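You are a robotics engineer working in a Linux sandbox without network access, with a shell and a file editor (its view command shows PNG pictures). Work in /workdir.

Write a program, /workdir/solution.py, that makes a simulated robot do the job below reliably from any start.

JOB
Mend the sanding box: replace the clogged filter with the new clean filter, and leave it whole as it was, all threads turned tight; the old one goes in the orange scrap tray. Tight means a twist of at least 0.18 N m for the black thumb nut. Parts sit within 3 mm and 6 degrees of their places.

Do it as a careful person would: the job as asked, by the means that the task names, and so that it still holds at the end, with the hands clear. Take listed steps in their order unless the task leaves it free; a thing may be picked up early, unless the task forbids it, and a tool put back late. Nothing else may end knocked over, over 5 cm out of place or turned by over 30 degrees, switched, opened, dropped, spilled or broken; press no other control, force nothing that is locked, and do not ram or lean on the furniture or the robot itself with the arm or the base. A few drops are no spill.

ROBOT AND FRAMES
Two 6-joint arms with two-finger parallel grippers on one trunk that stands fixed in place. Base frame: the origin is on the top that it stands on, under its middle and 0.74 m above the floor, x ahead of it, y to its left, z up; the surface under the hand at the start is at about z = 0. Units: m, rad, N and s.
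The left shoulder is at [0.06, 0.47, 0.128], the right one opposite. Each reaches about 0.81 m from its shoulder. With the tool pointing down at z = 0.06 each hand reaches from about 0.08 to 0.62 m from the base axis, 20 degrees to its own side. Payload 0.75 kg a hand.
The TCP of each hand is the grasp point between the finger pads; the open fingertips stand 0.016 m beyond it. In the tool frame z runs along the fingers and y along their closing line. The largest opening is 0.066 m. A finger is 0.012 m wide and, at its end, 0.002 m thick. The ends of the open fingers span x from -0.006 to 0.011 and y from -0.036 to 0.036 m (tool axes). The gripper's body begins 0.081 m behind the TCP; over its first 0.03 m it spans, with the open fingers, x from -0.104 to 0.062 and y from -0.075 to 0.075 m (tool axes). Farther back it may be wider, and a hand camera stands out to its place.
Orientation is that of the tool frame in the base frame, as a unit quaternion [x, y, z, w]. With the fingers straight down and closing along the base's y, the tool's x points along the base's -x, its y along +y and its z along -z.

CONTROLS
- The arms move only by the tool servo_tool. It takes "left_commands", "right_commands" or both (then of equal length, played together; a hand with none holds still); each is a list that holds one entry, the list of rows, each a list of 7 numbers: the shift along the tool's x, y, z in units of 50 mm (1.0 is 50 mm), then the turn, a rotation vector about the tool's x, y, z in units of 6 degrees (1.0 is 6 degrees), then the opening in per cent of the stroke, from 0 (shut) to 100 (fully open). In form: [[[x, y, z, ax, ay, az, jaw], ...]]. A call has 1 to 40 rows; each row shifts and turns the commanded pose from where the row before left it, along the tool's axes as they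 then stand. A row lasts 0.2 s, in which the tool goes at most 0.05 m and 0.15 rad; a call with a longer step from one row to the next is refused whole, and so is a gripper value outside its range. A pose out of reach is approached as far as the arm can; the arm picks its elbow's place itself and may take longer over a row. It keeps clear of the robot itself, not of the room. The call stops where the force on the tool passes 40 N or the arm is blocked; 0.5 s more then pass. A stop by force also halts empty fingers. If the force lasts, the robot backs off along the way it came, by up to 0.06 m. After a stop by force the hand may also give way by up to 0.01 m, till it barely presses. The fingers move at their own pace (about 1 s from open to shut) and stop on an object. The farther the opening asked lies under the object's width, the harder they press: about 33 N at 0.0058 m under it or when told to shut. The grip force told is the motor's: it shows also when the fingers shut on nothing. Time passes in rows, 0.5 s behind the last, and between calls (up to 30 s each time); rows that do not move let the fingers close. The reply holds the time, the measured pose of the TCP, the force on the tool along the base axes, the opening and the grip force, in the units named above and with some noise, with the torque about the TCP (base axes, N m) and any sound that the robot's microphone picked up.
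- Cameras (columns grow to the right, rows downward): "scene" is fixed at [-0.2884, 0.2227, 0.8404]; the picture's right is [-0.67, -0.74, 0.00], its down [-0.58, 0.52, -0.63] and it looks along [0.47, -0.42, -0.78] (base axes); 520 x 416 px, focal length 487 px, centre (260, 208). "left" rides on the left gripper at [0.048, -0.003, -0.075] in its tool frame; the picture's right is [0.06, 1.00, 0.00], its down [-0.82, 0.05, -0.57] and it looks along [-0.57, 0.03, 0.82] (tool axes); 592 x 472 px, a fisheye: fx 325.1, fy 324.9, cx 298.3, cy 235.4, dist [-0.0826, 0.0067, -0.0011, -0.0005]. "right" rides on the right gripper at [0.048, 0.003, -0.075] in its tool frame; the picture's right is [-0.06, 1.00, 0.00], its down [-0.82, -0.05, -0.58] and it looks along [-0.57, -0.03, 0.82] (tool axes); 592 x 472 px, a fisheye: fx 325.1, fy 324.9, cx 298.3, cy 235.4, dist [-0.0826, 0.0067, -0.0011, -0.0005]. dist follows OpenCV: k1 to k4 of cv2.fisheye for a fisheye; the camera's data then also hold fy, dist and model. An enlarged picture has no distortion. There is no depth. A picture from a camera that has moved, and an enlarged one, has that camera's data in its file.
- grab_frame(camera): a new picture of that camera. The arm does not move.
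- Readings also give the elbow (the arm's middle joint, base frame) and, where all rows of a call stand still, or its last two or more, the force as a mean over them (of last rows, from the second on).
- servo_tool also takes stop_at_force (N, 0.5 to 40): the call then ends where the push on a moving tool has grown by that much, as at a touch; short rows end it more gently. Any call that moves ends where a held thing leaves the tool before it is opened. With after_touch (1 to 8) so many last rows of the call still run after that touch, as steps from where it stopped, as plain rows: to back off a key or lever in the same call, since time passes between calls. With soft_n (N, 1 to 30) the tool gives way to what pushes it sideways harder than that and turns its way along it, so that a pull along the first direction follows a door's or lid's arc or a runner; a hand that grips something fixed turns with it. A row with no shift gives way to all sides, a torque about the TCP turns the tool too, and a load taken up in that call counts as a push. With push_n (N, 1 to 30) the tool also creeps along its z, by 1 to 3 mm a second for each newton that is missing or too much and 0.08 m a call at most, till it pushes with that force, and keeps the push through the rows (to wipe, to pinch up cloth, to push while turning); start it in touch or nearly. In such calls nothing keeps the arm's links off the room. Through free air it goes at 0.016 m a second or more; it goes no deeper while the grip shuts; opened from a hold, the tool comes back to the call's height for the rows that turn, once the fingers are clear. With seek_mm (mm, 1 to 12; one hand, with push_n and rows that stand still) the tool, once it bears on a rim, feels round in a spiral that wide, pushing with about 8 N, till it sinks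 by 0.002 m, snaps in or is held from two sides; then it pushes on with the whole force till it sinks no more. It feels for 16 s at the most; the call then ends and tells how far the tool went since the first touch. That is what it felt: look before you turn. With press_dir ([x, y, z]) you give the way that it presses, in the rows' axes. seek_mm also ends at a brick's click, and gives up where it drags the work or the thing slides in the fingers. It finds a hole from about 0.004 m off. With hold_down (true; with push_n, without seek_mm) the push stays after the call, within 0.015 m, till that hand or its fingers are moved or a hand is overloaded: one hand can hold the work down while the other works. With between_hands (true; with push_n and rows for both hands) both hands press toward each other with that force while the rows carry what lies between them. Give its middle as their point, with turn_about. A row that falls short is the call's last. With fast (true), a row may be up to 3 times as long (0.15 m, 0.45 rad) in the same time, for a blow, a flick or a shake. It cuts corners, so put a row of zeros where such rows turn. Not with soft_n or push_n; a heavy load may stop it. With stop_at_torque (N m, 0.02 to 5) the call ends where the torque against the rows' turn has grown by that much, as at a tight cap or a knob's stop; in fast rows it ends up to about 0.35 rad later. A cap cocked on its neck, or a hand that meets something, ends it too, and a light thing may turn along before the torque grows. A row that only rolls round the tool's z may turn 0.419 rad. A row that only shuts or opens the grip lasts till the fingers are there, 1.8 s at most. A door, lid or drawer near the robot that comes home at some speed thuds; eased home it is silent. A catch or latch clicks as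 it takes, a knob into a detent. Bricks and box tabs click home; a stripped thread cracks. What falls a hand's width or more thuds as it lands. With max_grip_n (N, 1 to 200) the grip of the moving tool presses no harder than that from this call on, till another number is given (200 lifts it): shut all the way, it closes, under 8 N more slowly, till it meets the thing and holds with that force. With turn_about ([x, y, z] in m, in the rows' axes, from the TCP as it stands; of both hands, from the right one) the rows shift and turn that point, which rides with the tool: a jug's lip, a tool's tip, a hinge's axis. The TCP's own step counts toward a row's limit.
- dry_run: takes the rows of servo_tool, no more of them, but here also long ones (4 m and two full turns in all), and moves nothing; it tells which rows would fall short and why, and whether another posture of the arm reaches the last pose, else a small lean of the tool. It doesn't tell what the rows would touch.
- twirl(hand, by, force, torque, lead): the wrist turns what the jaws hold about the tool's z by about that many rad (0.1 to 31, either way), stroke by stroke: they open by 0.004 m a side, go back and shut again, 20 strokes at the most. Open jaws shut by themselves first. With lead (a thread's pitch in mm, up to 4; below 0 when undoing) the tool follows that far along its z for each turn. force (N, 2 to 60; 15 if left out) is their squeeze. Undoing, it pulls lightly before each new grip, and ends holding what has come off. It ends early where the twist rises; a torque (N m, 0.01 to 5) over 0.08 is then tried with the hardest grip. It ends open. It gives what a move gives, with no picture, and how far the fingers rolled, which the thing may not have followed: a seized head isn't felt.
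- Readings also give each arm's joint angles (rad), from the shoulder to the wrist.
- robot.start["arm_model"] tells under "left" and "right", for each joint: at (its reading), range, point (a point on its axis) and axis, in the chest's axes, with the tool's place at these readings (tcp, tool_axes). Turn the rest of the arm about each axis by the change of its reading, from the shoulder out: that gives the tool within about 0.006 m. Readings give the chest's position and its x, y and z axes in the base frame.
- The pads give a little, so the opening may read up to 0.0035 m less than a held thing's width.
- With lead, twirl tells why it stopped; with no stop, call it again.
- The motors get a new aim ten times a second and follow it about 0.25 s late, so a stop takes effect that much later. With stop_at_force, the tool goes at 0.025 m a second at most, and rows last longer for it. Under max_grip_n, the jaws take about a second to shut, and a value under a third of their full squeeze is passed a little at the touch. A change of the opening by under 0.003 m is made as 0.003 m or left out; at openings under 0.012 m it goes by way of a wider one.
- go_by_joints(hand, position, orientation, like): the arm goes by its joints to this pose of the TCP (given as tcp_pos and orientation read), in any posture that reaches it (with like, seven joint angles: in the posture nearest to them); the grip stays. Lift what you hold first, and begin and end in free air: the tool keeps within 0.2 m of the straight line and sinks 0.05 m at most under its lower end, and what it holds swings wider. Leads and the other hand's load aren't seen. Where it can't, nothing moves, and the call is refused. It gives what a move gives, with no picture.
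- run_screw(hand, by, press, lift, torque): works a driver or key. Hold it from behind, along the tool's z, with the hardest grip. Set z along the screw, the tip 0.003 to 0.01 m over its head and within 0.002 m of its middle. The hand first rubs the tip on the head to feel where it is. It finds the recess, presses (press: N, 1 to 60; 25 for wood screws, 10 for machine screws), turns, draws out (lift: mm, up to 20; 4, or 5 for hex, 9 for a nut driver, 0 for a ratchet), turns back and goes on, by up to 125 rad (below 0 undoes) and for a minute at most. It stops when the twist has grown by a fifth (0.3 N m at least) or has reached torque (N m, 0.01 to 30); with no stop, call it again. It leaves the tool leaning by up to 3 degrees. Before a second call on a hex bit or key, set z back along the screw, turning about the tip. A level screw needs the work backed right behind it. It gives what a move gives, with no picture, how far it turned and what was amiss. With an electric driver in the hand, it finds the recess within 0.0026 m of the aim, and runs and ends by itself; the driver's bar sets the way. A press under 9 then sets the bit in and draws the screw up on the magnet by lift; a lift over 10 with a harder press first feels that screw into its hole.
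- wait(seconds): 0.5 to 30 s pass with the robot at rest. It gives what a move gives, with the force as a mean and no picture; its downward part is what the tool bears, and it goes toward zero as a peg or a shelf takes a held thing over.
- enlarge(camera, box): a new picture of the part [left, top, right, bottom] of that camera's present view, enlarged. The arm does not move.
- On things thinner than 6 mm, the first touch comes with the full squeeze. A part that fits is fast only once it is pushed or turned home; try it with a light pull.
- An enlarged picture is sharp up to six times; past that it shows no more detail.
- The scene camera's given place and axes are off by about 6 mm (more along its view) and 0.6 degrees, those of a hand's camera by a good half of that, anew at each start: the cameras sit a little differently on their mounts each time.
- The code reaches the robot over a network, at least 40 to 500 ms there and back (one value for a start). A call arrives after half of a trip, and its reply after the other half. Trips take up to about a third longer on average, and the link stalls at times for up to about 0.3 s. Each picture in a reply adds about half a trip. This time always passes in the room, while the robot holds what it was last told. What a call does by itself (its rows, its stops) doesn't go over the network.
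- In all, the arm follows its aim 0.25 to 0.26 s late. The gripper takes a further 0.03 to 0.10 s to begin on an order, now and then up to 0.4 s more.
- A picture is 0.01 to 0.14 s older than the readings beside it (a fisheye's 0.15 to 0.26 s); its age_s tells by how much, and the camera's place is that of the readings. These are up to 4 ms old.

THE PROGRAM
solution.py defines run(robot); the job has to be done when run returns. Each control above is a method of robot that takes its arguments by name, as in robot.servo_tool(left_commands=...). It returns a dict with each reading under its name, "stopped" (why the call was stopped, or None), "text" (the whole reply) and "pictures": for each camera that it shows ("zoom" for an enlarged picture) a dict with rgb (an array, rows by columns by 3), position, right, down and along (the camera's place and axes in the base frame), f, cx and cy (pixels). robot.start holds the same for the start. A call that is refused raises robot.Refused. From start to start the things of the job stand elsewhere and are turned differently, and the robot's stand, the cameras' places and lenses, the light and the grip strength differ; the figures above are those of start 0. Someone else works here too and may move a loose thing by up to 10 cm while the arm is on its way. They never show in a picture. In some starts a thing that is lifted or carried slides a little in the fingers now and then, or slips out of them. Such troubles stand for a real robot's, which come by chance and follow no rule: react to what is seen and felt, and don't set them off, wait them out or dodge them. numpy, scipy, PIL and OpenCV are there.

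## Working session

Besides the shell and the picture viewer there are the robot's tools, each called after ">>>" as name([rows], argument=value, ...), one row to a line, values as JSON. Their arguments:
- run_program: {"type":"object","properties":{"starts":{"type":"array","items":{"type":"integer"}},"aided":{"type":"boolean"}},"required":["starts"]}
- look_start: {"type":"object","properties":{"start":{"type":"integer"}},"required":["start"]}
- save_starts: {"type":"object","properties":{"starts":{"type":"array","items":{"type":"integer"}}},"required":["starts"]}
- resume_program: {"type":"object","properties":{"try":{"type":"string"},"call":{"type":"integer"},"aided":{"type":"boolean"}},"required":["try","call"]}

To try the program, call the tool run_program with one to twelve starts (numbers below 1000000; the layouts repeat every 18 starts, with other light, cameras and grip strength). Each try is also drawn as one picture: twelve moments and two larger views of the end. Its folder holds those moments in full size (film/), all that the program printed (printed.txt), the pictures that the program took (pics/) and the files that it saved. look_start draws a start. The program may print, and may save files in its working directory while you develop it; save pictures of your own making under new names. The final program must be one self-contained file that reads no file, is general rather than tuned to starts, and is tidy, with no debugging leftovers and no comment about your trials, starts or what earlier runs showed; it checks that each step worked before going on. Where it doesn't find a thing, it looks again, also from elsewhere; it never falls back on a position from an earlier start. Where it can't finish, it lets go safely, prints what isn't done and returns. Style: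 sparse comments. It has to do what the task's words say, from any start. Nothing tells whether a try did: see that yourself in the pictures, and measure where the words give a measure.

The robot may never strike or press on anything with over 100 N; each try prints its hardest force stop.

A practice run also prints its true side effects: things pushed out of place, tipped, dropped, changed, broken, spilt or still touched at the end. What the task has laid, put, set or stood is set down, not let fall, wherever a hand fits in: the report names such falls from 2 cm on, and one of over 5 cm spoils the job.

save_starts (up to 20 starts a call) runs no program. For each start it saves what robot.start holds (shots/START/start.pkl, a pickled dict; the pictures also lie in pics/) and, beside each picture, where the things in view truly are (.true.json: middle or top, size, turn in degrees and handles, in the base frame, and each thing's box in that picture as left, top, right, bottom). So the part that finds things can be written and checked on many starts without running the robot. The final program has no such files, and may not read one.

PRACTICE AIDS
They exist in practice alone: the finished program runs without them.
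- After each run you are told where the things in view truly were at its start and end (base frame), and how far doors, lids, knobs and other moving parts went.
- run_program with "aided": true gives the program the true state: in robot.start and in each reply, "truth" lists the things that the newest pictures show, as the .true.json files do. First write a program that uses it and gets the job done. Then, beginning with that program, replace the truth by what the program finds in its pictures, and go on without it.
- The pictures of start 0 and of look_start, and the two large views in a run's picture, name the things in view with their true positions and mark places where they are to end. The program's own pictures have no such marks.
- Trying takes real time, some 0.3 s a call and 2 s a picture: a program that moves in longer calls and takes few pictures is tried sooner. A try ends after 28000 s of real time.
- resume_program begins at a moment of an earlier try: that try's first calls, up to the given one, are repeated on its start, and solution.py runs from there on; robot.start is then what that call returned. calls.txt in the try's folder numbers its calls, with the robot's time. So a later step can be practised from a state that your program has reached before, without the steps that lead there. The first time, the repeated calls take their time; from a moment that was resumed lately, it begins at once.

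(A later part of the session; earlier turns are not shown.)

```bash
cd /workdir; ls; cat mk.sh; wc -l src/*.py solution.py; ls runs
```

```text
__pycache__
dev
mk.sh
mont.py
pics
runs
shots
solution.py
src
src_014
src_015
start0
#!/bin/bash
cd /workdir; cat src/a_geom.py src/b_vision.py src/c_shapes.py src/c_nut.py src/d_arm.py "$@" src/z_dev.py > solution.py; python3 -m py_compile solution.py
   106 src/a_geom.py
   222 src/b_vision.py
    88 src/c_nut.py
    86 src/c_shapes.py
   190 src/d_arm.py
   702 src/e_job.py
    21 src/y_drop.py
     4 src/y_nuts.py
    43 src/z_dev.py
  1437 solution.py
  2899 total
002_start4
003_start4
004_start4
005_start0
005_start14
005_start4
006_start0
006_start14
007_start0
008_start0
009_start0
009_start1
009_start7
010_start0
010_start1
010_start4
010_start7
011_start0
011_start1
011_start4
011_start7
012_start0
013_start0
013_start1
013_start2
013_start3
013_start5
013_start7
014_start19
014_start22
014_start24
014_start26
014_start27
014_start28
014_start29
014_start30
014_start31
014_start32
014_start33
014_start35
015_start1
015_start27
015_start29
015_start32
015_start33
015_start4
016_start1
016_start27
016_start29
016_start32
016_start33
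016_start4
```

```bash
cd /workdir; cat src/e_job.py
```

```text
# ---------------------------------------------------------------- finding and handling parts

CARRY = 0.16  # height of the TCP at which a part in the hand clears the box
TAB = (3.8 * MM, 0, 22 * MM)  # where the TCP stands when the pads hold a tab by its middle
SWING = 2.7  # how far the wrist rolls either way
CONTACT = 5.5  # N of upward force that friction alone doesn't give
FLOORS = np.array([5, 88, 42, 60]) * MM  # table or mat, top of the box, bottom of the pocket, filter
ELBOW_ROOM = 0.23  # a raised hand any nearer to the shoulder swings the elbow far out behind
LEANING = 14 * DEG  # a part that is tilted more is first laid flat
LEAFLET = 0.42, 0.36  # it stands beyond this x and to the right of this y, and shows pictures of the parts
CLEARING = np.array([0.37, 0.54])  # from the box to where the left hand has room to lean over
MIDWAY = np.array([0.305, -0.02])  # both hands reach here
LOOKOUTS = [(0.2, 0.29), (0.16, 0.22), (0.29, 0.4), (0.27, 0.18), (0.16, 0.1), (0.27, 0.02), (0.16, -0.04),
            (0.32, 0.5)]
NUDGES = np.array([(0, 0, 0), (3, 0, 0), (-3, 0, 0), (0, 3, 0), (0, -3, 0), (0, 6, 0), (0, -6, 0), (0, 0, 4),
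                   (0, 0, -4)]) * MM
FINE = np.arange(-4, 5, 2) * MM


class Part:
    def __init__(self, name, shape, height, width=0.0, grasp=(0, 0, 0), spots=()):
        self.name, self.shape = name, shape
        self.height = height  # of its origin over its foot
        self.width = width  # opening at which the fingers hold it
        self.grasp = downward(grasp, 0)
        self.spots = list(spots)  # where it may be parked: x and y from the box, and the height of the floor
        self.round = shape is NUT
        self.contrast = 3.0 if self.round else 6.0
        self.place = self.twin = None
        self.fallen = False
        self.loose, self.raised = False, 0.0  # of a nut: off its stud, or so far above its seat
        self.upset = False  # of a nut: not known to be upright


def facing(arm, place):
    """The place, or the same turned end for end: x points up a slope, or else where it asks less of the wrist."""
    both = place, place @ level((0, 0, 0), np.pi)
    if abs(place[2, 0]) > np.sin(LEANING):
        return max(both, key=lambda T: T[2, 0])
    return min(both, key=lambda T: abs(arm.wrist(T @ downward((0, 0, 0), 0))))


def grasp_pose(arm, part):
    """Where the tool takes a part; on a tab that leans, it goes along with half of the slope."""
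    place = facing(arm, part.place)
    slope = np.arctan2(place[2, 0], place[2, 2]) * (tilt_of(place) > LEANING)
    return place @ pose(turn([0, slope / 2, 0]), (0, 0, 11 * MM)) @ shift(z=-11 * MM) @ part.grasp


def pinch(nut, yaw, pitch):
    """A tool pose with the fingers on either side of a loose nut's disc."""
    depth = min(4 * MM, disc_height(nut.place) - 4.5 * MM)
    return (downward((nut.place @ DISC)[:3, 3], yaw) @ pose(turn([0, pitch, 0]))
            @ shift(-TAB[0] * nut.upset, 0, depth - 16 * MM))


def is_orange(view, tray):
    rim = view.project(apply(tray, rectangle(83.5, 58.5, 0, trim=12)[None, :, :3]))
    red, _, blue = np.median(view.sample(rim)[0], 0)
    return blue < 0.55 * red


def aloft(arm, T, height):
    """The pose raised to at least a height, and moved out from the shoulder or in to it if need be."""
    out, height = T[:2, 3] - arm.shoulder[:2], max(height, T[2, 3])
    radius = np.clip(norm(out), ELBOW_ROOM, 0.605 - 0.39 * height)
    return shift(*out * (radius / norm(out) - 1), height - T[2, 3]) @ T


def travel(arm, target, height=CARRY):
    """Up, across and down to a pose."""
    here = arm.tool
    if norm(gap(here, target)[:2]) > 0.02 or norm(gap(here, target)[3:]) > 20 * DEG:
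        if here[2, 3] < height - 0.01:
            arm.step(aloft(arm, here, height))
        if (here[0, 3] > LEAFLET[0]) != (target[0, 3] > LEAFLET[0]) and max(here[1, 3], target[1, 3]) > LEAFLET[1]:
            arm.step(downward((0.3, 0.45, height), heading(here)))
        arm.step(aloft(arm, target, height))
    if not arm.settle(target, 3 * MM, 4 * MM, 3 * DEG, tries=6):
        raise Mishap(f'the {arm.name} hand falls short of its aim')


def rest(arm):
    travel(arm, downward((0.24, 0.33 * arm.side, 0.22), 0), 0.19)


class Hands:
    """Sighting, picking and placing, by either arm."""

    box = tray = None

    def may_be(self, arm, part, view, found):
        """Whether a fit can be the part, and not something that looks like it."""
        eye, point = view.camera[:3, 3], (view.camera @ found.T)[:3, 3]
        ray = (point - eye) / norm(point - eye)
        if point[0] > LEAFLET[0] and point[1] < LEAFLET[1] or part.round and not arm.reaches(point):
            return False
        if part.upset:
            sight = apply(inv(self.box.place), [eye, eye + 2 * ((view.camera @ found.T @ DISC)[:3, 3] - eye)])
            if hidden(sight[1:], sight[0], KNOBS, 3.5 * MM)[0]:
                return False
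        if part.twin and part.twin.place is not None:
            return norm(np.cross(ray, part.twin.place[:3, 3] - eye)) > (0.022 if part.round else 0.05)
        return part is not self.tray or is_orange(view, found.T)

    def accept(self, arm, part, view, fits, yaw=None):
        best = best_of(f for f in fits if f.count >= 50 and self.may_be(arm, part, view, f))
        seen(arm, part, view, best)  #dev
        if best.T is None:
            return False
        expected = part.place is not None and norm(gap(part.place, view.camera @ best.T)[:3]) < 0.012
        if best.share < (0.38 if expected else 0.5):
            return False
        if part is self.box:
            if yaw is not None:
                off = wrap(yaw - yaw_of(view.camera @ best.T), np.pi)
                yaw = yaw_of(view.camera @ best.T) + off if abs(off) < 8 * DEG else None
            arm.learn(view, best, yaw)
        part.place = view.camera @ best.T
        return True

    def options(self, arm, part):
        return dict(contrast=part.contrast, others=[(arm.load.shape, inv(arm.mount) @ arm.held)] if arm.load else [])

    def sight(self, arm, part, radius=0.0, yaw=None):
        """Looks for a part at its place, or within a radius of it."""
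        view, options = arm.look(), self.options(arm, part)
        if part.upset:
            middle = (part.place @ DISC)[:3, 3]
            floor = middle[2] - disc_height(part.place)
            if not radius:
                return self.accept(arm, part, view, search_nut(view, [middle], floor + FINE[::2], [part.place[:3, :3]]))
            spots = [middle, *nut_spots(view, middle, radius, FLOORS[:2], 2)]
            fits = search_nut(view, spots, (floor, *FLOORS[:2]))
            return self.accept(arm, part, view, [f for f in fits if f.merit > 18])
        prior = inv(view.camera) @ part.place
        sigma = [0.005] * 3 + ([0.01, 0.01, 0.002] if part.round else [0.03] * 3)
        fits = [fit(view, part.shape, prior, sigma, start=prior @ shift(*d), **options) for d in NUDGES]
        if part.round:
            fits += [fit(view, NUT, prior, sigma, (4, 3, 2, 2), prior @ shift(x, y), **options)
                     for x in FINE for y in FINE]
        if radius:
            yaws = np.array([0] if part.round else range(-12, 13, 3)) * DEG
            fits += search(view, part.shape, part.place, radius, yaws, np.arange(-14, 15, 7) * MM,
                           0.01 if part.round else 0.06, **options)
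        return self.accept(arm, part, view, fits, yaw)

    def scan(self, arm, part, last):
        """Looks for a part all over the camera's view, at each height at which it may lie."""
        view, options = arm.look(), self.options(arm, part)
        ahead = apply(arm.tool, (-0.06, 0, 0))[:2]
        if part.round:
            part.upset = True
            fits = search_nut(view, nut_spots(view, (*ahead, 0.05), 0.2, FLOORS[:2], 5), FLOORS[:2])
            return self.accept(arm, part, view, [f for f in fits if f.merit > 22])
        fits = []
        for floor in FLOORS if part.width else FLOORS[:1]:
            fits += search(view, part.shape, shift(*ahead, floor + part.height), 0.2, np.arange(0, 180, 4) * DEG,
                           (-5 * MM, 5 * MM), **options)
        if last is not None and part.width:
            fits += search_leaning(view, part.shape, (*last[:2, 3], 0.06), 0.1, **options)
        return self.accept(arm, part, view, fits)

    def overlook(self, arm, part, **options):
        place = level(part.place[:3, 3], -arm.side * np.pi / 2) if part.round else facing(arm, part.place)
        travel(arm, aloft(arm, downward(apply(place, (-0.03, 0, 0.11)), yaw_of(place)), CARRY))
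        return self.sight(arm, part, 0.12, **options)

    def find(self, arm, part, **options):
        """Brings the hand over a part; looks about if it isn't where it was seen last."""
        if not arm.load:
            arm.jaw = STROKE
        last, spots = part.place, [(x, y * arm.side) for x, y in LOOKOUTS]
        if last is not None:
            if not part.fallen and self.overlook(arm, part, **options):
                return
            x, y = last[:2, 3]
            spots.insert(0, (np.clip(x, 0.14, 0.5 if y > LEAFLET[1] else 0.33), y + 0.1 * arm.side))
        for spot in spots:
            travel(arm, aloft(arm, downward((*spot, 0), -arm.side * np.pi / 2), 0.23))
            if self.scan(arm, part, last) and self.overlook(arm, part):
                part.fallen = False
                return
        part.place, part.fallen = last, True
        raise Lost(f'the {part.name} is nowhere to be seen')

    def track(self, arm, part):
        if not (self.sight(arm, part) or self.sight(arm, part, 0.03)):
            raise Mishap(f'lost sight of the {part.name}')

    def approach(self, arm, part, aim, heights):
        """Comes down on aim(), a tool pose that follows from the part's place, sighting the part on the way."""
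        for height in heights:
            back = shift(z=-height)
            for _ in range(5):
                if height > 0.02:
                    travel(arm, aim() @ back)
                else:
                    arm.settle(aim() @ back, 1 * MM, 1.5 * MM, 1 * DEG, pace=0.006)
                self.track(arm, part)
                if all(np.less(arm.off(aim() @ back), (max(1.5 * MM, height / 8), 6 * MM, 3 * DEG))):
                    break
            else:
                raise Mishap(f'the hand does not come to rest over the {part.name}')

    def close_on(self, arm, part):
        arm.grip(0)
        if not -(15 * MM if part.upset else 2 * MM) < arm.opening - part.width < (4 * MM if part.upset else 2 * MM):
            raise Mishap(f'the fingers missed the {part.name}')

    def hold(self, arm, part):
        place = facing(arm, part.place)
        if part.round and not part.upset:
            place = level(place[:3, 3], heading(arm.tool))
        note(arm.name[0], 'grips', part.name, arm.opening * 1e3, to_vector(inv(place @ part.grasp) @ arm.tool) * UNITS)  #dev
        arm.held = inv(arm.tool) @ place
        arm.held[1, 3] = 0
        arm.load = part

    def lift(self, arm, by):
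        start = arm.tool
        for height in np.linspace(0, by, int(abs(by) / 0.012) + 2)[1:]:
            arm.step(shift(z=height) @ start, 0.005)

    def take(self, arm, part, aim):
        arm.jaw = part.width + 0.018
        part.fallen = part.upset
        self.approach(arm, part, aim, (0.045, 0.018, 0))
        self.close_on(arm, part)
        part.fallen = False
        self.hold(arm, part)
        self.lift(arm, 0.045)

    def stance(self, arm, nut):
        """The heading and the pitch at which the hand best takes a loose nut, clear of the box and the tray."""
        x, y, z = nut.place[:3, 2]
        if z < -0.8 and nut.place[0, 3] > LEAFLET[0]:
            return -np.pi / 2, 35 * DEG
        flat = abs(z) > np.cos(LEANING)
        yaws = (yaw_of(self.box.place) if flat else np.arctan2(y, x)) + np.arange(4) * np.pi / 2

        def merit(yaw, pitch):
            tool = pinch(nut, yaw, pitch)
            room = min(clearance(apply(inv(part.place) @ tool, HAND), bulk)
                       for part, bulk in ((self.box, BOX_BULK), (self.tray, TRAY_BULK)) if part.place is not None)
            wrist, skew = abs(arm.wrist(tool)), abs(tool[:3, 1] @ (x, y, z))
            return min(room, 10 * MM) - 20 * MM * abs(pitch) - 4 * MM * skew - MM * wrist - (wrist > SWING)

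        return max(((yaw, pitch) for yaw in yaws for pitch in (0, -20 * DEG)), key=lambda stance: merit(*stance))

    def pick_nut(self, arm, nut):
        if arm.load:
            return
        if nut.place[0, 3] < LEAFLET[0]:
            self.find(arm, self.box)
        self.find(arm, nut)
        nut.upset = nut.place[2, 2] < np.cos(LEANING)
        stance = self.stance(arm, nut)
        note('stance', np.array(stance) / DEG, 'axis', nut.place[:3, 2], truth('black thumb nut'))  #dev
        if not nut.upset:
            nut.place = level(nut.place[:3, 3], stance[0])
        self.take(arm, nut, lambda: pinch(nut, *stance))

    def pick(self, arm, part):
        if arm.load:
            return
        self.find(arm, part)
        if tilt_of(grasp_pose(arm, part)) > 45 * DEG:
            raise Trouble(f'the {part.name} lies so that it cannot be gripped')
        self.take(arm, part, lambda: grasp_pose(arm, part))
        if tilt_of(part.place) > LEANING:
            arm.step(aloft(arm, arm.tool, CARRY + 0.01))
            arm.step(level(apply(arm.tool, arm.held[:3, 3]), yaw_of(arm.tool @ arm.held)) @ inv(arm.held))
            self.park(arm)
            self.pick(arm, part)

    def feel(self, arm):
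        """Measures how the part lies in the fingers."""
        part, view = arm.load, arm.look()
        prior = inv(arm.mount) @ arm.held
        if part.round:
            sigma, reaches = [0.003, 0.001, 0.003, 0.01, 0.03, 0.002], (4, 3, 2, 2)
            starts = [prior @ shift(x, 0, z) for x in FINE for z in np.arange(-8, 5, 2) * MM]
        else:
            sigma, reaches = [0.003, 0.001, 0.003, 0.03, 0.06, 0.03], (10, 8, 6, 4, 3, 2, 2)
            starts = [prior @ from_vector(np.array([x, 0, z, 0, pitch, 0])) for x in FINE[::2] for z in FINE[::2]
                      for pitch in (0, -0.08, 0.08)]
        best = best_of(fit(view, part.shape, prior, sigma, reaches, T, contrast=part.contrast) for T in starts)
        note(arm.name[0], 'feels', part.name, best.share, best.count, to_vector(part.grasp @ arm.mount @ best.T) * UNITS)  #dev
        if best.share > 0.35:
            arm.held = arm.mount @ best.T
        return best.share > 0.35

    def lower(self, arm, place, start, beyond=8 * MM):
        """Goes down in small steps till the part bears; tells how high over the place it then is."""
        target = place @ inv(arm.held)
        if gap(target, arm.tool)[2] > start + 8 * MM:
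            arm.step(shift(z=start + 4 * MM) @ target, 0.005, stop_at_force=12)
        arm.settle(shift(z=start) @ target, 0.7 * MM, 2 * MM, 0.4 * DEG, pace=0.004)
        for height in np.arange(start - 1.5 * MM, -beyond - 15 * MM, -1.5 * MM):
< truncated lines 303-369 >
...5 * MM)
        self.grille = Part('grille', GRILLE.unsigned(), PLATE, 5.3 * MM, TAB, [(0.11, 0.37, 0), (0.14, 0.48, 0)])
        self.old = Part('clogged filter', FILTER, 20.5 * MM, 7 * MM, TAB, [(0.14, 0.5, 0), (0.28, 0.45, 0)])
        self.new = Part('clean filter', FILTER, 20.5 * MM, 7 * MM, TAB, [(0.03, -0.21, MAT), (0.11, -0.37, 0)])
        self.nuts = {arm: Part(f'{arm.name} nut', NUT, NUT_HEIGHT, 26.5 * MM, (0, 0, 7 * MM),
                               [(0.14, y * arm.side, MAT) for y in (0.09, 0.055, 0.11)]) for arm in self.arms}
        for a, b in ((self.old, self.new), tuple(self.nuts.values())):
            a.twin, b.twin = b, a
        self.yaw = None

    def on_box(self, arm, x, y, z):
        return facing(arm, self.box.place) @ shift(x, y, z)

    def on_stud(self, arm, height=0.0):
        """The place of this arm's nut, so far above its seat."""
        return self.on_box(arm, -STUD_X, 0, PLATE + NUT_HEIGHT + height)

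    def prepare(self, arm):
        for y in (0.34, 0.42, 0.28):
            arm.jaw = STROKE
            arm.step(downward((0.27, 0.3 * arm.side, 0.26), 0))
            arm.step(downward((0.27, y * arm.side, 0.15), 0))
            if arm.calibrate():
                return
        raise Trouble(f'the {arm.name} camera does not show the fingers clearly')

    def spot_box(self):
        view = View(self.robot.grab_frame(camera='scene')['pictures']['scene'])
        closed = GRILLE + NUT.shifted(STUD_X, 0, NUT_HEIGHT) + NUT.shifted(-STUD_X, 0, NUT_HEIGHT)
        best = best_of(search(view, closed, shift(0.25, 0, MAT + BOX_HEIGHT + PLATE), 0.25,
                              np.arange(0, 180, 4) * DEG, lean=0.02))
        if best.share > 0.5:
            seen = view.camera @ best.T
            note('scene', best.share, seen[:3, 3] * 1e3, yaw_of(seen) / DEG)  #dev
            self.yaw = yaw_of(seen)
            self.box.place = level((*seen[:2, 3], MAT + BOX_HEIGHT), self.yaw)

    def reach_stud(self, arm):
        nut = self.nuts[arm]
        self.find(arm, self.box, yaw=self.yaw)
        for other in self.arms:
            if not self.nuts[other].loose:
                self.nuts[other].place = self.on_stud(other)
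        arm.jaw = nut.width + 0.014
        self.approach(arm, self.box, lambda: self.on_stud(arm, nut.raised) @ nut.grasp, (0.03, 0.014))
        arm.step(self.on_stud(arm, nut.raised + 4 * MM) @ nut.grasp, 0.005)

    def seize(self, arm, angle):
        """Winds the open hand back to an angle of the wrist and takes the nut on its stud."""
        nut = self.nuts[arm]
        arm.grip(nut.width + 0.011)
        arm.roll(arm.side * arm.q[5] - angle)
        self.track(arm, self.box)
        centre = apply(self.on_stud(arm, np.clip(nut.raised, 0, THREAD)), nut.grasp[:3, 3])
        arm.settle(downward(centre, heading(arm.tool)), 1 * MM, 1.5 * MM, 0.8 * DEG, pace=0.006)
        self.close_on(arm, nut)

    def stroke(self, arm, way, **options):
        """Turns the nut as far as the wrist goes: way is 1 to tighten, -1 to undo."""
        nut = self.nuts[arm]
        self.seize(arm, way * SWING)
        if way > 0:
            arm.step(shift(z=-1.5 * MM) @ arm.tool, free=False)
        turned = arm.roll(2 * way * SWING, **options)
        nut.raised -= PITCH * turned / (2 * np.pi)
        note(arm.name[0], 'stroke', nut.raised * 1e3, turned, arm.opening * 1e3, (inv(self.on_stud(arm)) @ arm.tool)[:3, 3] * 1e3, arm.force, arm.twist, truth('black thumb nut'))  #dev

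    def gauge(self, arm):
        """Measures how far the nut stands above its seat, with the open hand around it."""
        nut = self.nuts[arm]
        guess = np.clip(nut.raised, 0, THREAD)
        arm.grip(nut.width + 0.011)
        arm.roll(arm.side * (arm.q[5] - arm.wrist(self.on_stud(arm) @ nut.grasp)))
        for _ in range(3):
            arm.settle(self.on_stud(arm, guess) @ nut.grasp, 1 * MM, 2 * MM, 1 * DEG, pace=0.006)
            self.track(arm, self.box)
            view = arm.look()
            prior = inv(view.camera) @ self.on_stud(arm, guess)
            best = best_of(fit(view, NUT, prior, [0.4 * MM, 0.4 * MM, 4 * MM, 0.01, 0.01, 0.002], (4, 3, 2, 2),
                               prior @ shift(0, y * MM, z * MM - guess), contrast=nut.contrast)
                           for y in (-1, 0, 1) for z in range(-1, 11))
            off = (inv(self.on_stud(arm)) @ view.camera @ best.T)[:3, 3]
            note(arm.name[0], 'nut height', best.share, best.count, off * 1e3, truth('black thumb nut'))  #dev
            if best.share > 0.35 and norm(off[:2]) < 2 * MM:
                nut.place, nut.raised, nut.fallen = view.camera @ best.T, off[2], False
                return
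            guess += 2 * MM
        nut.fallen = True
        raise Mishap(f'the {nut.name} is not to be seen on its stud')

    def comes_off(self, arm):
        """Pulls lightly at a nut that has risen to the end of its thread."""
        nut = self.nuts[arm]
        self.gauge(arm)
        if nut.raised < THREAD - 1.5 * PITCH:
            return False
        arm.settle(self.on_stud(arm, nut.raised) @ nut.grasp, 1 * MM, 1.2 * MM, pace=0.006)
        self.close_on(arm, nut)
        start, before = arm.tool, gap(self.box.place, arm.tool)[2]
        for rise in (2 * MM, 4 * MM, 6 * MM):
            arm.step(shift(z=rise) @ start, 0.004, free=False)
            if arm.force[2] < -9:
                break
        nut.place = arm.tool @ inv(start) @ nut.place
        self.track(arm, self.box)
        note(arm.name[0], 'pull', (gap(self.box.place, arm.tool)[2] - before) * 1e3, arm.force)  #dev
        if gap(self.box.place, arm.tool)[2] - before > 2 * MM:
            return True
        arm.step(start, 0.004, free=False)
        nut.raised = THREAD - PITCH
        return False

    def call_in(self, arm, pick, nut):
        """Has the other hand pick a nut up and set it down within this one's reach."""
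        other = self.left if arm is self.right else self.right
        rest(arm)
        self.attempt(other, lambda other: (pick(other, nut), self.put_nut(other, MIDWAY)))
        self.attempt(other, rest)

    def fetch_nut(self, arm, nut):
        try:
            self.pick_nut(arm, nut)
        except Lost:
            self.call_in(arm, self.pick_nut, nut)
            self.pick_nut(arm, nut)

    def take_nut_off(self, arm):
        nut = self.nuts[arm]
        if not nut.loose:
            self.reach_stud(arm)
            for _ in range(24):
                self.stroke(arm, -1)
                if nut.raised > THREAD + PITCH / 2 and self.comes_off(arm):
                    break
            else:
                raise Trouble(f'the {nut.name} does not come off')
            nut.loose = True
            self.hold(arm, nut)
            self.lift(arm, 0.016)
        self.fetch_nut(arm, nut)
        self.park(arm)

    def take_grille_off(self, arm):
        if self.grille.place is None:
            self.find(arm, self.box)
            self.grille.place = self.on_box(arm, 0, 0, PLATE)
        self.pick(arm, self.grille)
        self.park(arm)
        self.box.shape = BOX

    def scrap_filter(self, arm):
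        inside = lambda: facing(arm, self.tray.place) @ shift(z=-0.5 * MM)
        if arm.load:
            self.park(arm)
        self.find(arm, self.tray)
        if self.old.place is None:
            self.find(arm, self.box)
            self.old.place = self.on_box(arm, 0, 0, -POCKET)
        self.pick(arm, self.old)
        self.set_down(arm, inside())
        self.track(arm, self.tray)
        self.check(self.old, inside(), 0.025, 6 * DEG)

    def check(self, part, seat, within=3 * MM, lean=2.5 * DEG):
        off = gap(seat, part.place)
        note('check', part.name, off[:3] * 1e3, tilt_of(inv(seat) @ part.place) / DEG, wrap(yaw_of(part.place) - yaw_of(seat), np.pi) / DEG)  #dev
        if norm(off[:3]) > within or tilt_of(inv(seat) @ part.place) > lean:
            raise Mishap(f'the {part.name} does not sit in its place')

    def install(self, arm, part, seat, clear, offsets):
        """Fits a part that hides the box when held: the empty hand first sights the box from where it will let go."""
        if arm.load or norm(gap(part.place, self.box.place)[:2]) < 0.12:
            self.pick(arm, part)
            self.park(arm)
        self.find(arm, self.box)
        self.approach(arm, self.box, lambda: seat() @ part.grasp, (clear + 0.02, clear))
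        self.pick(arm, part)
        travel(arm, shift(z=clear + 0.025) @ seat() @ inv(arm.held))
        self.feel(arm)
        for x, y in offsets:
            self.lower(arm, seat() @ shift(x, y), clear)
            self.feel(arm)
            ends = apply(inv(seat()) @ arm.tool @ arm.held, [(-STUD_X, 0, 0), (STUD_X, 0, 0)])
            note('ends', ends.ravel() * 1e3)  #dev
            if ends[:, 2].max() < 8.5 * MM:
                return self.withdraw(arm)
            self.lift(arm, clear + 3 * MM - ends[:, 2].min())
            self.feel(arm)
        raise Mishap(f'the {part.name} does not go into its place')

    def fit_filter(self, arm):
        seat = lambda: self.on_box(arm, 0, 0, -POCKET)
        self.install(arm, self.new, seat, POCKET + self.new.height + 4 * MM, 2 * SPIRAL[:7])
        self.track(arm, self.box)
        self.check(self.new, seat())

    def fit_grille(self, arm):
        seat = lambda: self.on_box(arm, 0, 0, PLATE)
        self.install(arm, self.grille, seat, STUD_HEIGHT + 4 * MM, SPIRAL)
        self.check(self.grille, seat(), 7 * MM)
        self.box.shape = COVERED

    def tighten(self, arm):
        nut = self.nuts[arm]
        self.gauge(arm)
        for _ in range(24):
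            self.stroke(arm, 1, pace=0.14, stop_at_torque=0.15)
            stopped = arm.reply['stopped']
            if stopped or nut.raised < -1.5 * PITCH:
                self.gauge(arm)
                if stopped and nut.raised < 1.5 * PITCH:
                    break
                if stopped:  # jammed above its seat
                    self.stroke(arm, -1)
        else:
            raise Trouble(f'the {nut.name} does not run down its thread')
        self.seize(arm, 1.0)
        twists = [0.0] * 5
        for _ in range(20):
            arm.roll(0.04)
            note(arm.name[0], 'twist', arm.twist, truth('black thumb nut'))  #dev
            twists.append(arm.twist)
            if arm.twist > TWIST or np.mean(twists[-5:]) > 0.8 * TWIST:
                return arm.grip(nut.width + 0.014)
        raise Mishap(f'the {nut.name} does not get tight')

    def pick_upright(self, arm, nut):
        """Ends with the nut square in the fingers; the left hand first turns up one that has fallen over."""
        for _ in range(10):
            if arm.load:
                self.park(arm)
            self.fetch_nut(arm, nut)
            if not nut.upset:
                nut.upset = not self.feel(arm)
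                if not nut.upset and tilt_of(arm.held) < 8 * DEG:
                    return
            elif arm is self.left:
                self.put_nut(arm, self.box.place[:2, 3] + CLEARING, 6 * MM, -45 * DEG, 35 * DEG)
            else:
                self.put_nut(arm, MIDWAY)
                self.call_in(arm, self.pick_upright, nut)
        raise Trouble(f'the {nut.name} cannot be set upright')

    def fit_nut(self, arm):
        nut = self.nuts[arm]
        if nut.fallen and not nut.loose:
            self.find(arm, self.box)
            self.find(arm, nut)
            off = gap(self.on_stud(arm), nut.place)
            nut.loose = nut.upset = norm(off[:2]) > 8 * MM or off[2] > THREAD + 5 * MM
        if nut.loose:
            seat = lambda: self.on_stud(arm, THREAD)
            self.pick_upright(arm, nut)
            travel(arm, shift(z=0.035) @ seat() @ inv(arm.held), 0.145)
            for x, y in [(0, 0), (0, 0), *SPIRAL]:
                if not self.feel(arm) or tilt_of(arm.held) > 12 * DEG:
                    raise Mishap(f'the {nut.name} has turned in the fingers')
                self.approach(arm, self.box, lambda: seat() @ inv(arm.held), (0.016,))
                if self.lower(arm, seat() @ shift(x, y), 12 * MM) < 4 * MM:
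                    break
                self.lift(arm, 0.006)
            else:
                nut.upset = True
                raise Mishap(f'the {nut.name} does not go on its stud')
            self.release(arm)
            nut.loose, nut.raised = False, THREAD
        else:
            self.reach_stud(arm)
        self.tighten(arm)
        self.lift(arm, 0.03)

    def steps(self):
        left, right = self.arms
        return [('finding the clean filter', right, lambda arm: self.find(arm, self.new)),
                ('taking off the left nut', left, self.take_nut_off),
                ('taking off the right nut', right, self.take_nut_off),
                ('taking off the grille', left, self.take_grille_off),
                ('putting the clogged filter in the tray', left, self.scrap_filter),
                ('fitting the clean filter', right, self.fit_filter),
                ('fitting the grille', left, self.fit_grille),
                ('fitting and tightening the left nut', left, self.fit_nut),
                ('fitting and tightening the right nut', right, self.fit_nut)]

    def back_off(self, arm):
        if not arm.load:
            arm.grip(min(STROKE, max(arm.jaw, arm.opening + 0.012)))
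        self.lift(arm, 0.03)

    def attempt(self, arm, step):
        for left in range(5, -1, -1):
            try:
                return step(arm)
            except Mishap as mishap:
                note('MISHAP', mishap)  #dev
                if not left:
                    raise Trouble(mishap)
                print(f'Trying again: {mishap}.')
            with suppress(Mishap):
                self.back_off(arm)

    def work(self, steps):
        """Does the steps, striking each from the list once it is done."""
        for arm in self.arms:
            self.attempt(arm, self.prepare)
            self.attempt(arm, rest)
        self.spot_box()
        while steps:
            _, arm, step = steps[0]
            note('=====', _); DEV['step'] = _  #dev
            self.attempt(arm, step)
            steps.pop(0)
            if not steps or steps[0][1] is not arm:
                self.attempt(arm, rest)

    def give_up(self):
        for arm in self.arms:
            with suppress(Trouble, self.robot.Refused):
                self.back_off(arm)
            with suppress(Trouble, self.robot.Refused):
                self.attempt(arm, lambda arm: arm.load and self.park(arm))
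            with suppress(Trouble, self.robot.Refused):
                rest(arm)


def main(robot):
    job = Job(robot)
    steps = job.steps()
    try:
        job.work(steps)
    except (Trouble, robot.Refused) as trouble:
        note('GIVE UP', trouble)  #dev
        print(f'Stopping: {trouble}.')
        job.give_up()
    print('Not done: ' + ', '.join(step[0] for step in steps) + '.' if steps else 'The sanding box is mended.')
```

```bash
cd /workdir; sed -n 296,375p src/e_job.py
```

```text
    def lower(self, arm, place, start, beyond=8 * MM):
        """Goes down in small steps till the part bears; tells how high over the place it then is."""
        target = place @ inv(arm.held)
        if gap(target, arm.tool)[2] > start + 8 * MM:
            arm.step(shift(z=start + 4 * MM) @ target, 0.005, stop_at_force=12)
        arm.settle(shift(z=start) @ target, 0.7 * MM, 2 * MM, 0.4 * DEG, pace=0.004)
        for height in np.arange(start - 1.5 * MM, -beyond - 15 * MM, -1.5 * MM):
            arm.step(shift(z=height) @ target, 0.004, free=False)
            left = gap(target, arm.tool)[2]
            if arm.force[2] > CONTACT or left < -beyond:
                break
        if arm.force[2] <= CONTACT:
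            raise Mishap(f'nothing bears the {arm.load.name}')
        note(arm.name[0], 'lowered', arm.load.name, gap(target, arm.tool) * UNITS, 'aim', height * 1e3, arm.force, truth(dict(nut='black thumb nut', grille='slatted grille').get(arm.load.name.split()[-1], arm.load.name)))  #dev
        arm.step(arm.tool, free=False)
        return left

    def release(self, arm):
        part, arm.load = arm.load, None
        part.place = arm.tool @ arm.held
        for _ in range(4):
            arm.grip(part.width + 0.014)
            if arm.opening > arm.jaw - 2 * MM:
                break
            arm.step(shift(z=2 * MM) @ arm.tool)
        return part

    def withdraw(self, arm):
        part = self.release(arm)
        self.lift(arm, 0.04)
        if not part.upset:
            self.track(arm, part)

    def set_down(self, arm, place):
        travel(arm, shift(z=0.05) @ place @ inv(arm.held))
        if not arm.load.upset:
            self.feel(arm)
        if self.lower(arm, place, 12 * MM, 20 * MM) > 9 * MM:
            raise Mishap(f'something lies under the {arm.load.name}')
        self.withdraw(arm)

    def put_nut(self, arm, spot, floor=MAT, least=-22 * DEG, most=10 * DEG):
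        """Sets a nut down as nearly upright as a pitch of the hand between two angles brings it."""
        x, _, z = arm.held[:3, 2]
        tool = downward(np.zeros(3), -arm.side * np.pi / 2) @ pose(turn([0, np.clip(np.arctan2(x, -z), least, most), 0]))
        R = (tool @ arm.held)[:3, :3]
        self.set_down(arm, pose(R, (*spot, floor + disc_height(R))) @ inv(DISC))

    def park(self, arm):
        """Sets the part down beside the box, each time at the next of its spots."""
        part = arm.load
        x, y, floor = part.spots[0]
        part.spots = part.spots[1:] + part.spots[:1]
        spot = self.box.place[:2, 3] + (x, y)
        if part.round:
            self.put_nut(arm, spot if arm.reaches(spot) else MIDWAY, floor)
        else:
            self.set_down(arm, facing(arm, shift(*spot, floor + part.height)))


# ---------------------------------------------------------------- the job

TWIST = 0.36  # N m read at the wrist: the 0.18 asked for, the joint's friction and a margin
SPIRAL = np.array([(0, 0)] + [(r * np.cos(a), r * np.sin(a)) for r, n in ((1.3, 6), (2.6, 10))
                              for a in np.arange(n) * 2 * np.pi / n]) * MM
COVERED = GRILLE.shifted(0, 0, PLATE)


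class Job(Hands):
    def __init__(self, robot):
        self.robot = robot
        self.left, self.right = self.arms = Arm(robot, 'left'), Arm(robot, 'right')
        self.box = Part('box', COVERED, BOX_HEIGHT)
        self.tray = Part('tray', TRAY, 25 * MM)
        self.grille = Part('grille', GRILLE.unsigned(), PLATE, 5.3 * MM, TAB, [(0.11, 0.37, 0), (0.14, 0.48, 0)])
        self.old = Part('clogged filter', FILTER, 20.5 * MM, 7 * MM, TAB, [(0.14, 0.5, 0), (0.28, 0.45, 0)])
        self.new = Part('clean filter', FILTER, 20.5 * MM, 7 * MM, TAB, [(0.03, -0.21, MAT), (0.11, -0.37, 0)])
        self.nuts = {arm: Part(f'{arm.name} nut', NUT, NUT_HEIGHT, 26.5 * MM, (0, 0, 7 * MM),
                               [(0.14, y * arm.side, MAT) for y in (0.09, 0.055, 0.11)]) for arm in self.arms}
        for a, b in ((self.old, self.new), tuple(self.nuts.values())):
```

```bash
cd /workdir; cat src/d_arm.py; cat src/z_dev.py src/y_drop.py src/y_nuts.py
```

```text
# ---------------------------------------------------------------- an arm and its camera

JOINTS = [0, 1, 3, 4, 5, 6]
FRICTION = np.array([1.5, 17, 6.5, 2.5, 2.5, 2.0]) * 1e-3  # rad by which each joint trails its command
SIDEWAYS = 12.5  # N that friction alone doesn't give
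STROKE = 0.066


class Arm:
    def __init__(self, robot, name):
        self.robot, self.name, self.side = robot, name, 1 if name == 'left' else -1
        model = robot.start['arm_model'][name]
        chest = pose(np.array(robot.start['chest axes']).T, robot.start['chest position'])
        self.home = np.array(model['at'])[JOINTS]
        self.limits = np.array(model['range'])[JOINTS]
        self.points = apply(chest, np.array(model['point'])[JOINTS])
        axes = np.array(model['axis'])[JOINTS] @ chest[:3, :3].T
        self.axes = axes / norm(axes, axis=1)[:, None]
        self.home_tool = squared(chest @ pose(np.array(model['tool_axes']).T, model['tcp']))
        self.shoulder = self.points[1]
        along = np.array([-0.5736, 0.0342 * self.side, 0.8184])
        right = np.array([0.0598 * self.side, 0.9982, 0])
        axes = np.array([right, np.cross(along, right), along]).T
        self.given_mount = self.mount = squared(pose(axes, [0.048, -0.003 * self.side, -0.0745]))
        self.error = np.zeros(6)  # from the tool as it is read to the tool as it truly stands
        self.lead = np.zeros(6)  # of the joints' commands over their readings
        self.jaw = STROKE
        self.load = self.held = None  # the part in the fingers and its pose in the tool's frame
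        self.take(robot.start)

    def forward(self, q):
        T, columns = np.eye(4), []
        for axis, point, angle in zip(self.axes, self.points, q - self.home):
            columns.append((T[:3, :3] @ axis, apply(T, point)))
            R = turn(axis * angle)
            T = T @ pose(R, point - R @ point)
        T = T @ self.home_tool
        return T, np.array([np.r_[np.cross(a, T[:3, 3] - p), a] for a, p in columns]).T

    def solve(self, target, q):
        for _ in range(40):
            T, J = self.forward(q)
            miss = gap(T, target)
            if np.abs(miss).max() < 1e-6:
                break
            step = np.linalg.solve(J.T @ J + 1e-5 * np.eye(6), J.T @ miss)
            q = q + step * min(1, 0.3 / np.abs(step).max())
        return q

    def take(self, reply):
        self.reply = reply
        get = lambda key: reply[f'{self.name}_{key}']
        self.read = pose(Rotation.from_quat(get('orientation')).as_matrix(), get('tcp_pos'))
        self.q = self.solve(self.read, np.array(get('joint angles'))[JOINTS])
        self.opening, self.force, self.twist = get('opening'), np.array(get('wrist_force')), get('moment')[2]

    @property
    def tool(self):
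        return moved(self.read, self.error)

    def reaches(self, point):
        return norm(point[:2] - self.shoulder[:2]) < 0.555

    def rows(self, path, pace):
        rows = []
        for A, B in zip(path, path[1:]):
            d, r = B[:3, 3] - A[:3, 3], turn_of(A[:3, :3].T @ B[:3, :3])
            count = int(max(1, np.ceil(norm(d) / pace), np.ceil(norm(r) / min(0.14, 8 * pace))))
            for i in range(count):
                R = A[:3, :3] @ turn(r * i / count)
                rows.append([*(R.T @ d / count / 0.05), *(r / count / (6 * DEG))])
        return rows

    def send(self, rows, **options):
        before = self.q
        jaw = float(np.clip(100 * self.jaw / STROKE, 0, 100))
        rows = [[float(v) for v in row] + [jaw] for row in rows]
        for i in range(0, len(rows), 40):
            self.take(self.robot.servo_tool(**{self.name + '_commands': [rows[i:i + 40]]}, **options))
            if self.reply['stopped']:
                note(self.name, 'stopped', self.reply['stopped'])  #dev
                break
        if self.load and self.opening < min(0.6 * self.load.width, 0.011):
            part, self.load, self.lead = self.load, None, np.zeros(6)
            part.place, part.fallen = self.tool @ self.held, True
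            raise Mishap(f'the {part.name} slipped out of the fingers')
        return self.q - before

    def wrist(self, target):
        """The roll joint's angle at a pose with the fingers down."""
        x, y = target[:2, 3] - self.shoulder[:2]
        return self.side * wrap(heading(target) - np.arctan2(y, x))

    def joints(self, target):
        aim = moved(target, -self.error)
        x, y = aim[:2, 3] - self.shoulder[:2]
        return self.solve(aim, np.r_[-self.side * np.arctan2(y, x), self.q[1:5], self.wrist(aim)])

    def step(self, target, pace=0.02, free=True, **options):
        """One move towards a true tool pose, each joint's command leading by its friction."""
        aim = self.joints(target)
        way = aim - self.q
        moving = np.abs(way) > 0.6e-3
        lead = np.where(moving, np.sign(way) * FRICTION, np.clip(self.lead, -0.7 * FRICTION, 0.7 * FRICTION))
        lead = np.where(moving & (self.lead * np.sign(way) > FRICTION) & free, self.lead, lead)
        path = [self.forward(q)[0] for q in (self.q + self.lead, self.q + lead, aim + lead)]
        if abs(way[5]) > 1.5:
            middle = self.forward((self.q + aim) / 2 + lead)[0]
            path.insert(2, pose(middle[:3, :3], (path[1][:3, 3] + path[2][:3, 3]) / 2))
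        elif norm(gap(path[1], path[2])[:3]) < 0.004:
            del path[1]
        went = self.send(self.rows(path, pace), **options)
        joints_log(self, way, went, lead, free)  #dev
        self.lead = lead + way - went
        if self.reply['stopped']:
            self.lead = np.zeros(6)
            raise Mishap(f'the {self.name} hand was stopped')
        if free:
            self.lead = np.where(moving & (went * np.sign(way) > 1e-3), np.sign(way) * FRICTION, self.lead)
            self.lead = np.clip(self.lead, -FRICTION - 0.004, FRICTION + 0.004)
        trace(self, 'step', target)  #dev

    def off(self, target):
        d = gap(self.tool, target)
        return norm(d[:2]), abs(d[2]), norm(d[3:])

    def settle(self, target, across=0.5 * MM, height=1.2 * MM, angle=0.5 * DEG, tries=10, pace=0.02):
        for _ in range(tries):
            if all(np.less(self.off(target), (across, height, angle))):
                return True
            self.step(target, pace)
            if norm(self.force[:2]) > SIDEWAYS:
                self.step(self.tool, free=False)
                raise Mishap(f'the {self.name} hand presses against something')
        return all(np.less(self.off(target), (across, height, angle)))

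    def grip(self, opening, **options):
        self.jaw = opening
        self.lead = self.lead - self.send([[0] * 6], **options)

    def roll(self, angle, pace=0.415, **options):
        """Rolls the wrist; a positive angle drives a right-hand thread in."""
        count = int(abs(angle) / pace) + 1
        went = self.send([[0, 0, 0, 0, 0, angle / count / (6 * DEG)]] * count, **options)
        self.lead = self.lead - went
        self.lead[5] -= self.side * angle
        if self.reply['stopped']:
            self.lead = np.zeros(6)
        return -self.side * went[5]

    def picture(self):
        view = View(self.robot.grab_frame(camera=self.name)['pictures'][self.name])
        view.read = view.camera @ inv(self.given_mount)
        view.camera = moved(view.read, self.error) @ self.mount
        keep(self, view)  #dev
        return view

    def look(self):
        view = self.picture()
        fingers = np.zeros_like(view.free)
        t = np.linspace(0, 1, 6)[:, None]
        for s in (1, -1):
            for hull in FINGER_HULLS:
                P = apply(inv(self.mount), (np.array(hull) * MM + [0, self.opening / 2, 0]) * [1, s, 1])
                for corners in combinations(P, 3):
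                    rim = np.vstack([a + (b - a) * t for a, b in zip(corners, corners[1:] + corners[:1])])
                    cv2.fillPoly(fingers, [np.round(view.project(rim)).astype(np.int32)], 1)
        view.free[cv2.dilate(fingers, np.ones((7, 7), np.uint8)) > 0] = 0
        return view

    def calibrate(self):
        """Finds the camera's true place on the hand from the outline of the open fingers."""
        view, shape = self.picture(), finger_shape(self.opening)
        prior = inv(self.given_mount)
        sigma = [0.004, 0.004, 0.008, 0.005, 0.005, 0.005]
        starts = [shift(x, y, z) @ prior for x in (-0.004, 0, 0.004) for y in (-0.004, 0, 0.004)
                  for z in (-0.008, 0, 0.008)]
        best = best_of(fit(view, shape, prior, sigma, (14, 10, 6, 4, 2, 2), start, np.eye(4)) for start in starts)
        note(self.name, 'mount', best.share, best.count, to_vector(prior @ inv(best.T)) * UNITS)  #dev
        if best.share > 0.85:
            self.mount = inv(best.T)
        return best.share > 0.85

    def learn(self, view, found, yaw=None):
        """Takes the hand's true lean from the fit of a level thing, and its turn too if the thing's is known."""
        seen = view.camera @ found.T
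        change = level((0, 0, 0), yaw_of(seen) if yaw is None else yaw)[:3, :3] @ seen[:3, :3].T
        self.error[3:] = turn_of(change @ turn(self.error[3:]))
        view.camera = moved(view.read, self.error) @ self.mount

import pickle
np.set_printoptions(precision=2, suppress=True, linewidth=200)
UNITS = np.array([1e3, 1e3, 1e3, 57.3, 57.3, 57.3])
LOG = []
DEV = dict(n=0)
def note(*a):
    with open('notes.txt', 'a') as f:
        print('%d %.0f' % (DEV['n'], DEV.get('t', 0)), *[round(float(x), 2) if isinstance(x, (float, np.floating)) else x for x in a], file=f)
def trace(arm, what, target):
    with open('trace.txt', 'a') as f:
        print(DEV['n'], arm.reply.get('clock'), arm.name[0], what, arm.tool[:3, 3] * 1e3, 'miss', -gap(arm.tool, target) * UNITS, 'lead', (arm.lead * 1e3).round(0), 'F', arm.force, 'op %.1f' % (arm.opening * 1e3), file=f)
JL = []
def joints_log(arm, way, went, lead, free):
    JL.append(dict(call=DEV['n'], n=arm.name, way=way, went=went, lead=lead, before=arm.lead.copy(), free=free, q=arm.q.copy(), F=arm.force, load=arm.load and arm.load.name))
def keep(arm, view):
    LOG.append(dict(call=DEV['n'], n=arm.name, mount=arm.mount.copy(), error=arm.error.copy(), op=arm.opening, read=view.read, camera=view.camera, tag=DEV.get('tag'), truth=DEV.get('truth'), held=arm.held, load=arm.load and arm.load.name))
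def seen(arm, part, view, best):
    LOG[-1].update(part=part.name, prior=part.place, covered=part.shape is COVERED)
    if best.T is None: return note(arm.name[0], 'sees no', part.name)
    W = view.camera @ best.T; extra = []
    LOG[-1].update(found=W, share=best.share)
    note(arm.name[0], 'sees', part.name, best.share, best.count, W[:3, 3] * 1e3, yaw_of(W) / DEG, 'tilt', tilt_of(W) / DEG, 'err', arm.error[3:] / DEG, *(['TRUE', truth(TRUE_NAME(part))] if part.fallen or part.upset else []))
TRUE_NAME = lambda part: dict(nut='black thumb nut', grille='slatted grille').get(part.name.split()[-1], part.name)
class Spy:
    def __init__(s, robot):
        s.robot = robot; s.start = robot.start; s.Refused = robot.Refused
    def __getattr__(s, name):
        def call(**k):
            r = getattr(s.robot, name)(**k); DEV['n'] += 1
            DEV['t'] = r.get('clock', DEV.get('t', 0))
            if 'truth' in r: DEV['truth'] = r['truth']
            return r
        return call
def truth(name):
    return [(t['centre'], t['yaw'], t['tilt']) for t in DEV.get('truth', []) if t['name'] == name]
def run(robot):
    try:
        main(Spy(robot))
    except Exception as e:
        import traceback; note('CRASH', traceback.format_exc()); print('CRASH', repr(e))
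    finally:
        pickle.dump(LOG, open('log.pkl', 'wb')); pickle.dump(JL, open('joints.pkl', 'wb'))

DROPS = dict(rng=None, n={}, p=dict(nut=0.5, grille=0.6, filter=0.7))
_send = Arm.send
def send(self, rows, **o):
    if DROPS['rng'] is None:
        DROPS['rng'] = np.random.default_rng(int(self.robot.start['pictures']['scene']['rgb'].sum()) + SEED)
    rng = DROPS['rng']
    if self.load and not o and sum(norm(r[:2]) for r in rows) * 0.05 > 0.08:
        key = (self.load.name, DEV.get('step'))
        if DROPS["n"].get(key, 0) < 1 and rng.random() < DROPS['p'][self.load.name.split()[-1]]:
            DROPS['n'][key] = DROPS['n'].get(key, 0) + 1
            k = int(rng.integers(0, len(rows)))
            wide = float(100 * (self.load.width + 0.02) / STROKE)
            full = [[*map(float, r), 0.0] for r in rows[:k]] + [[*map(float, r), wide] for r in rows[k:k + 2]]
            self.take(self.robot.servo_tool(**{self.name + '_commands': [full]}))
            note('DROP', self.load.name, self.tool[:3, 3] * 1e3)
            self.jaw = 0
            return _send(self, [[0] * 6])
    return _send(self, rows, **o)
Arm.send = send
SEED = 0

DROPS['p'].update(nut=0.8); SEED = 1
_steps = Job.steps
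Job.steps = lambda self: [s for s in _steps(self) if 'nut' in s[0]]
```

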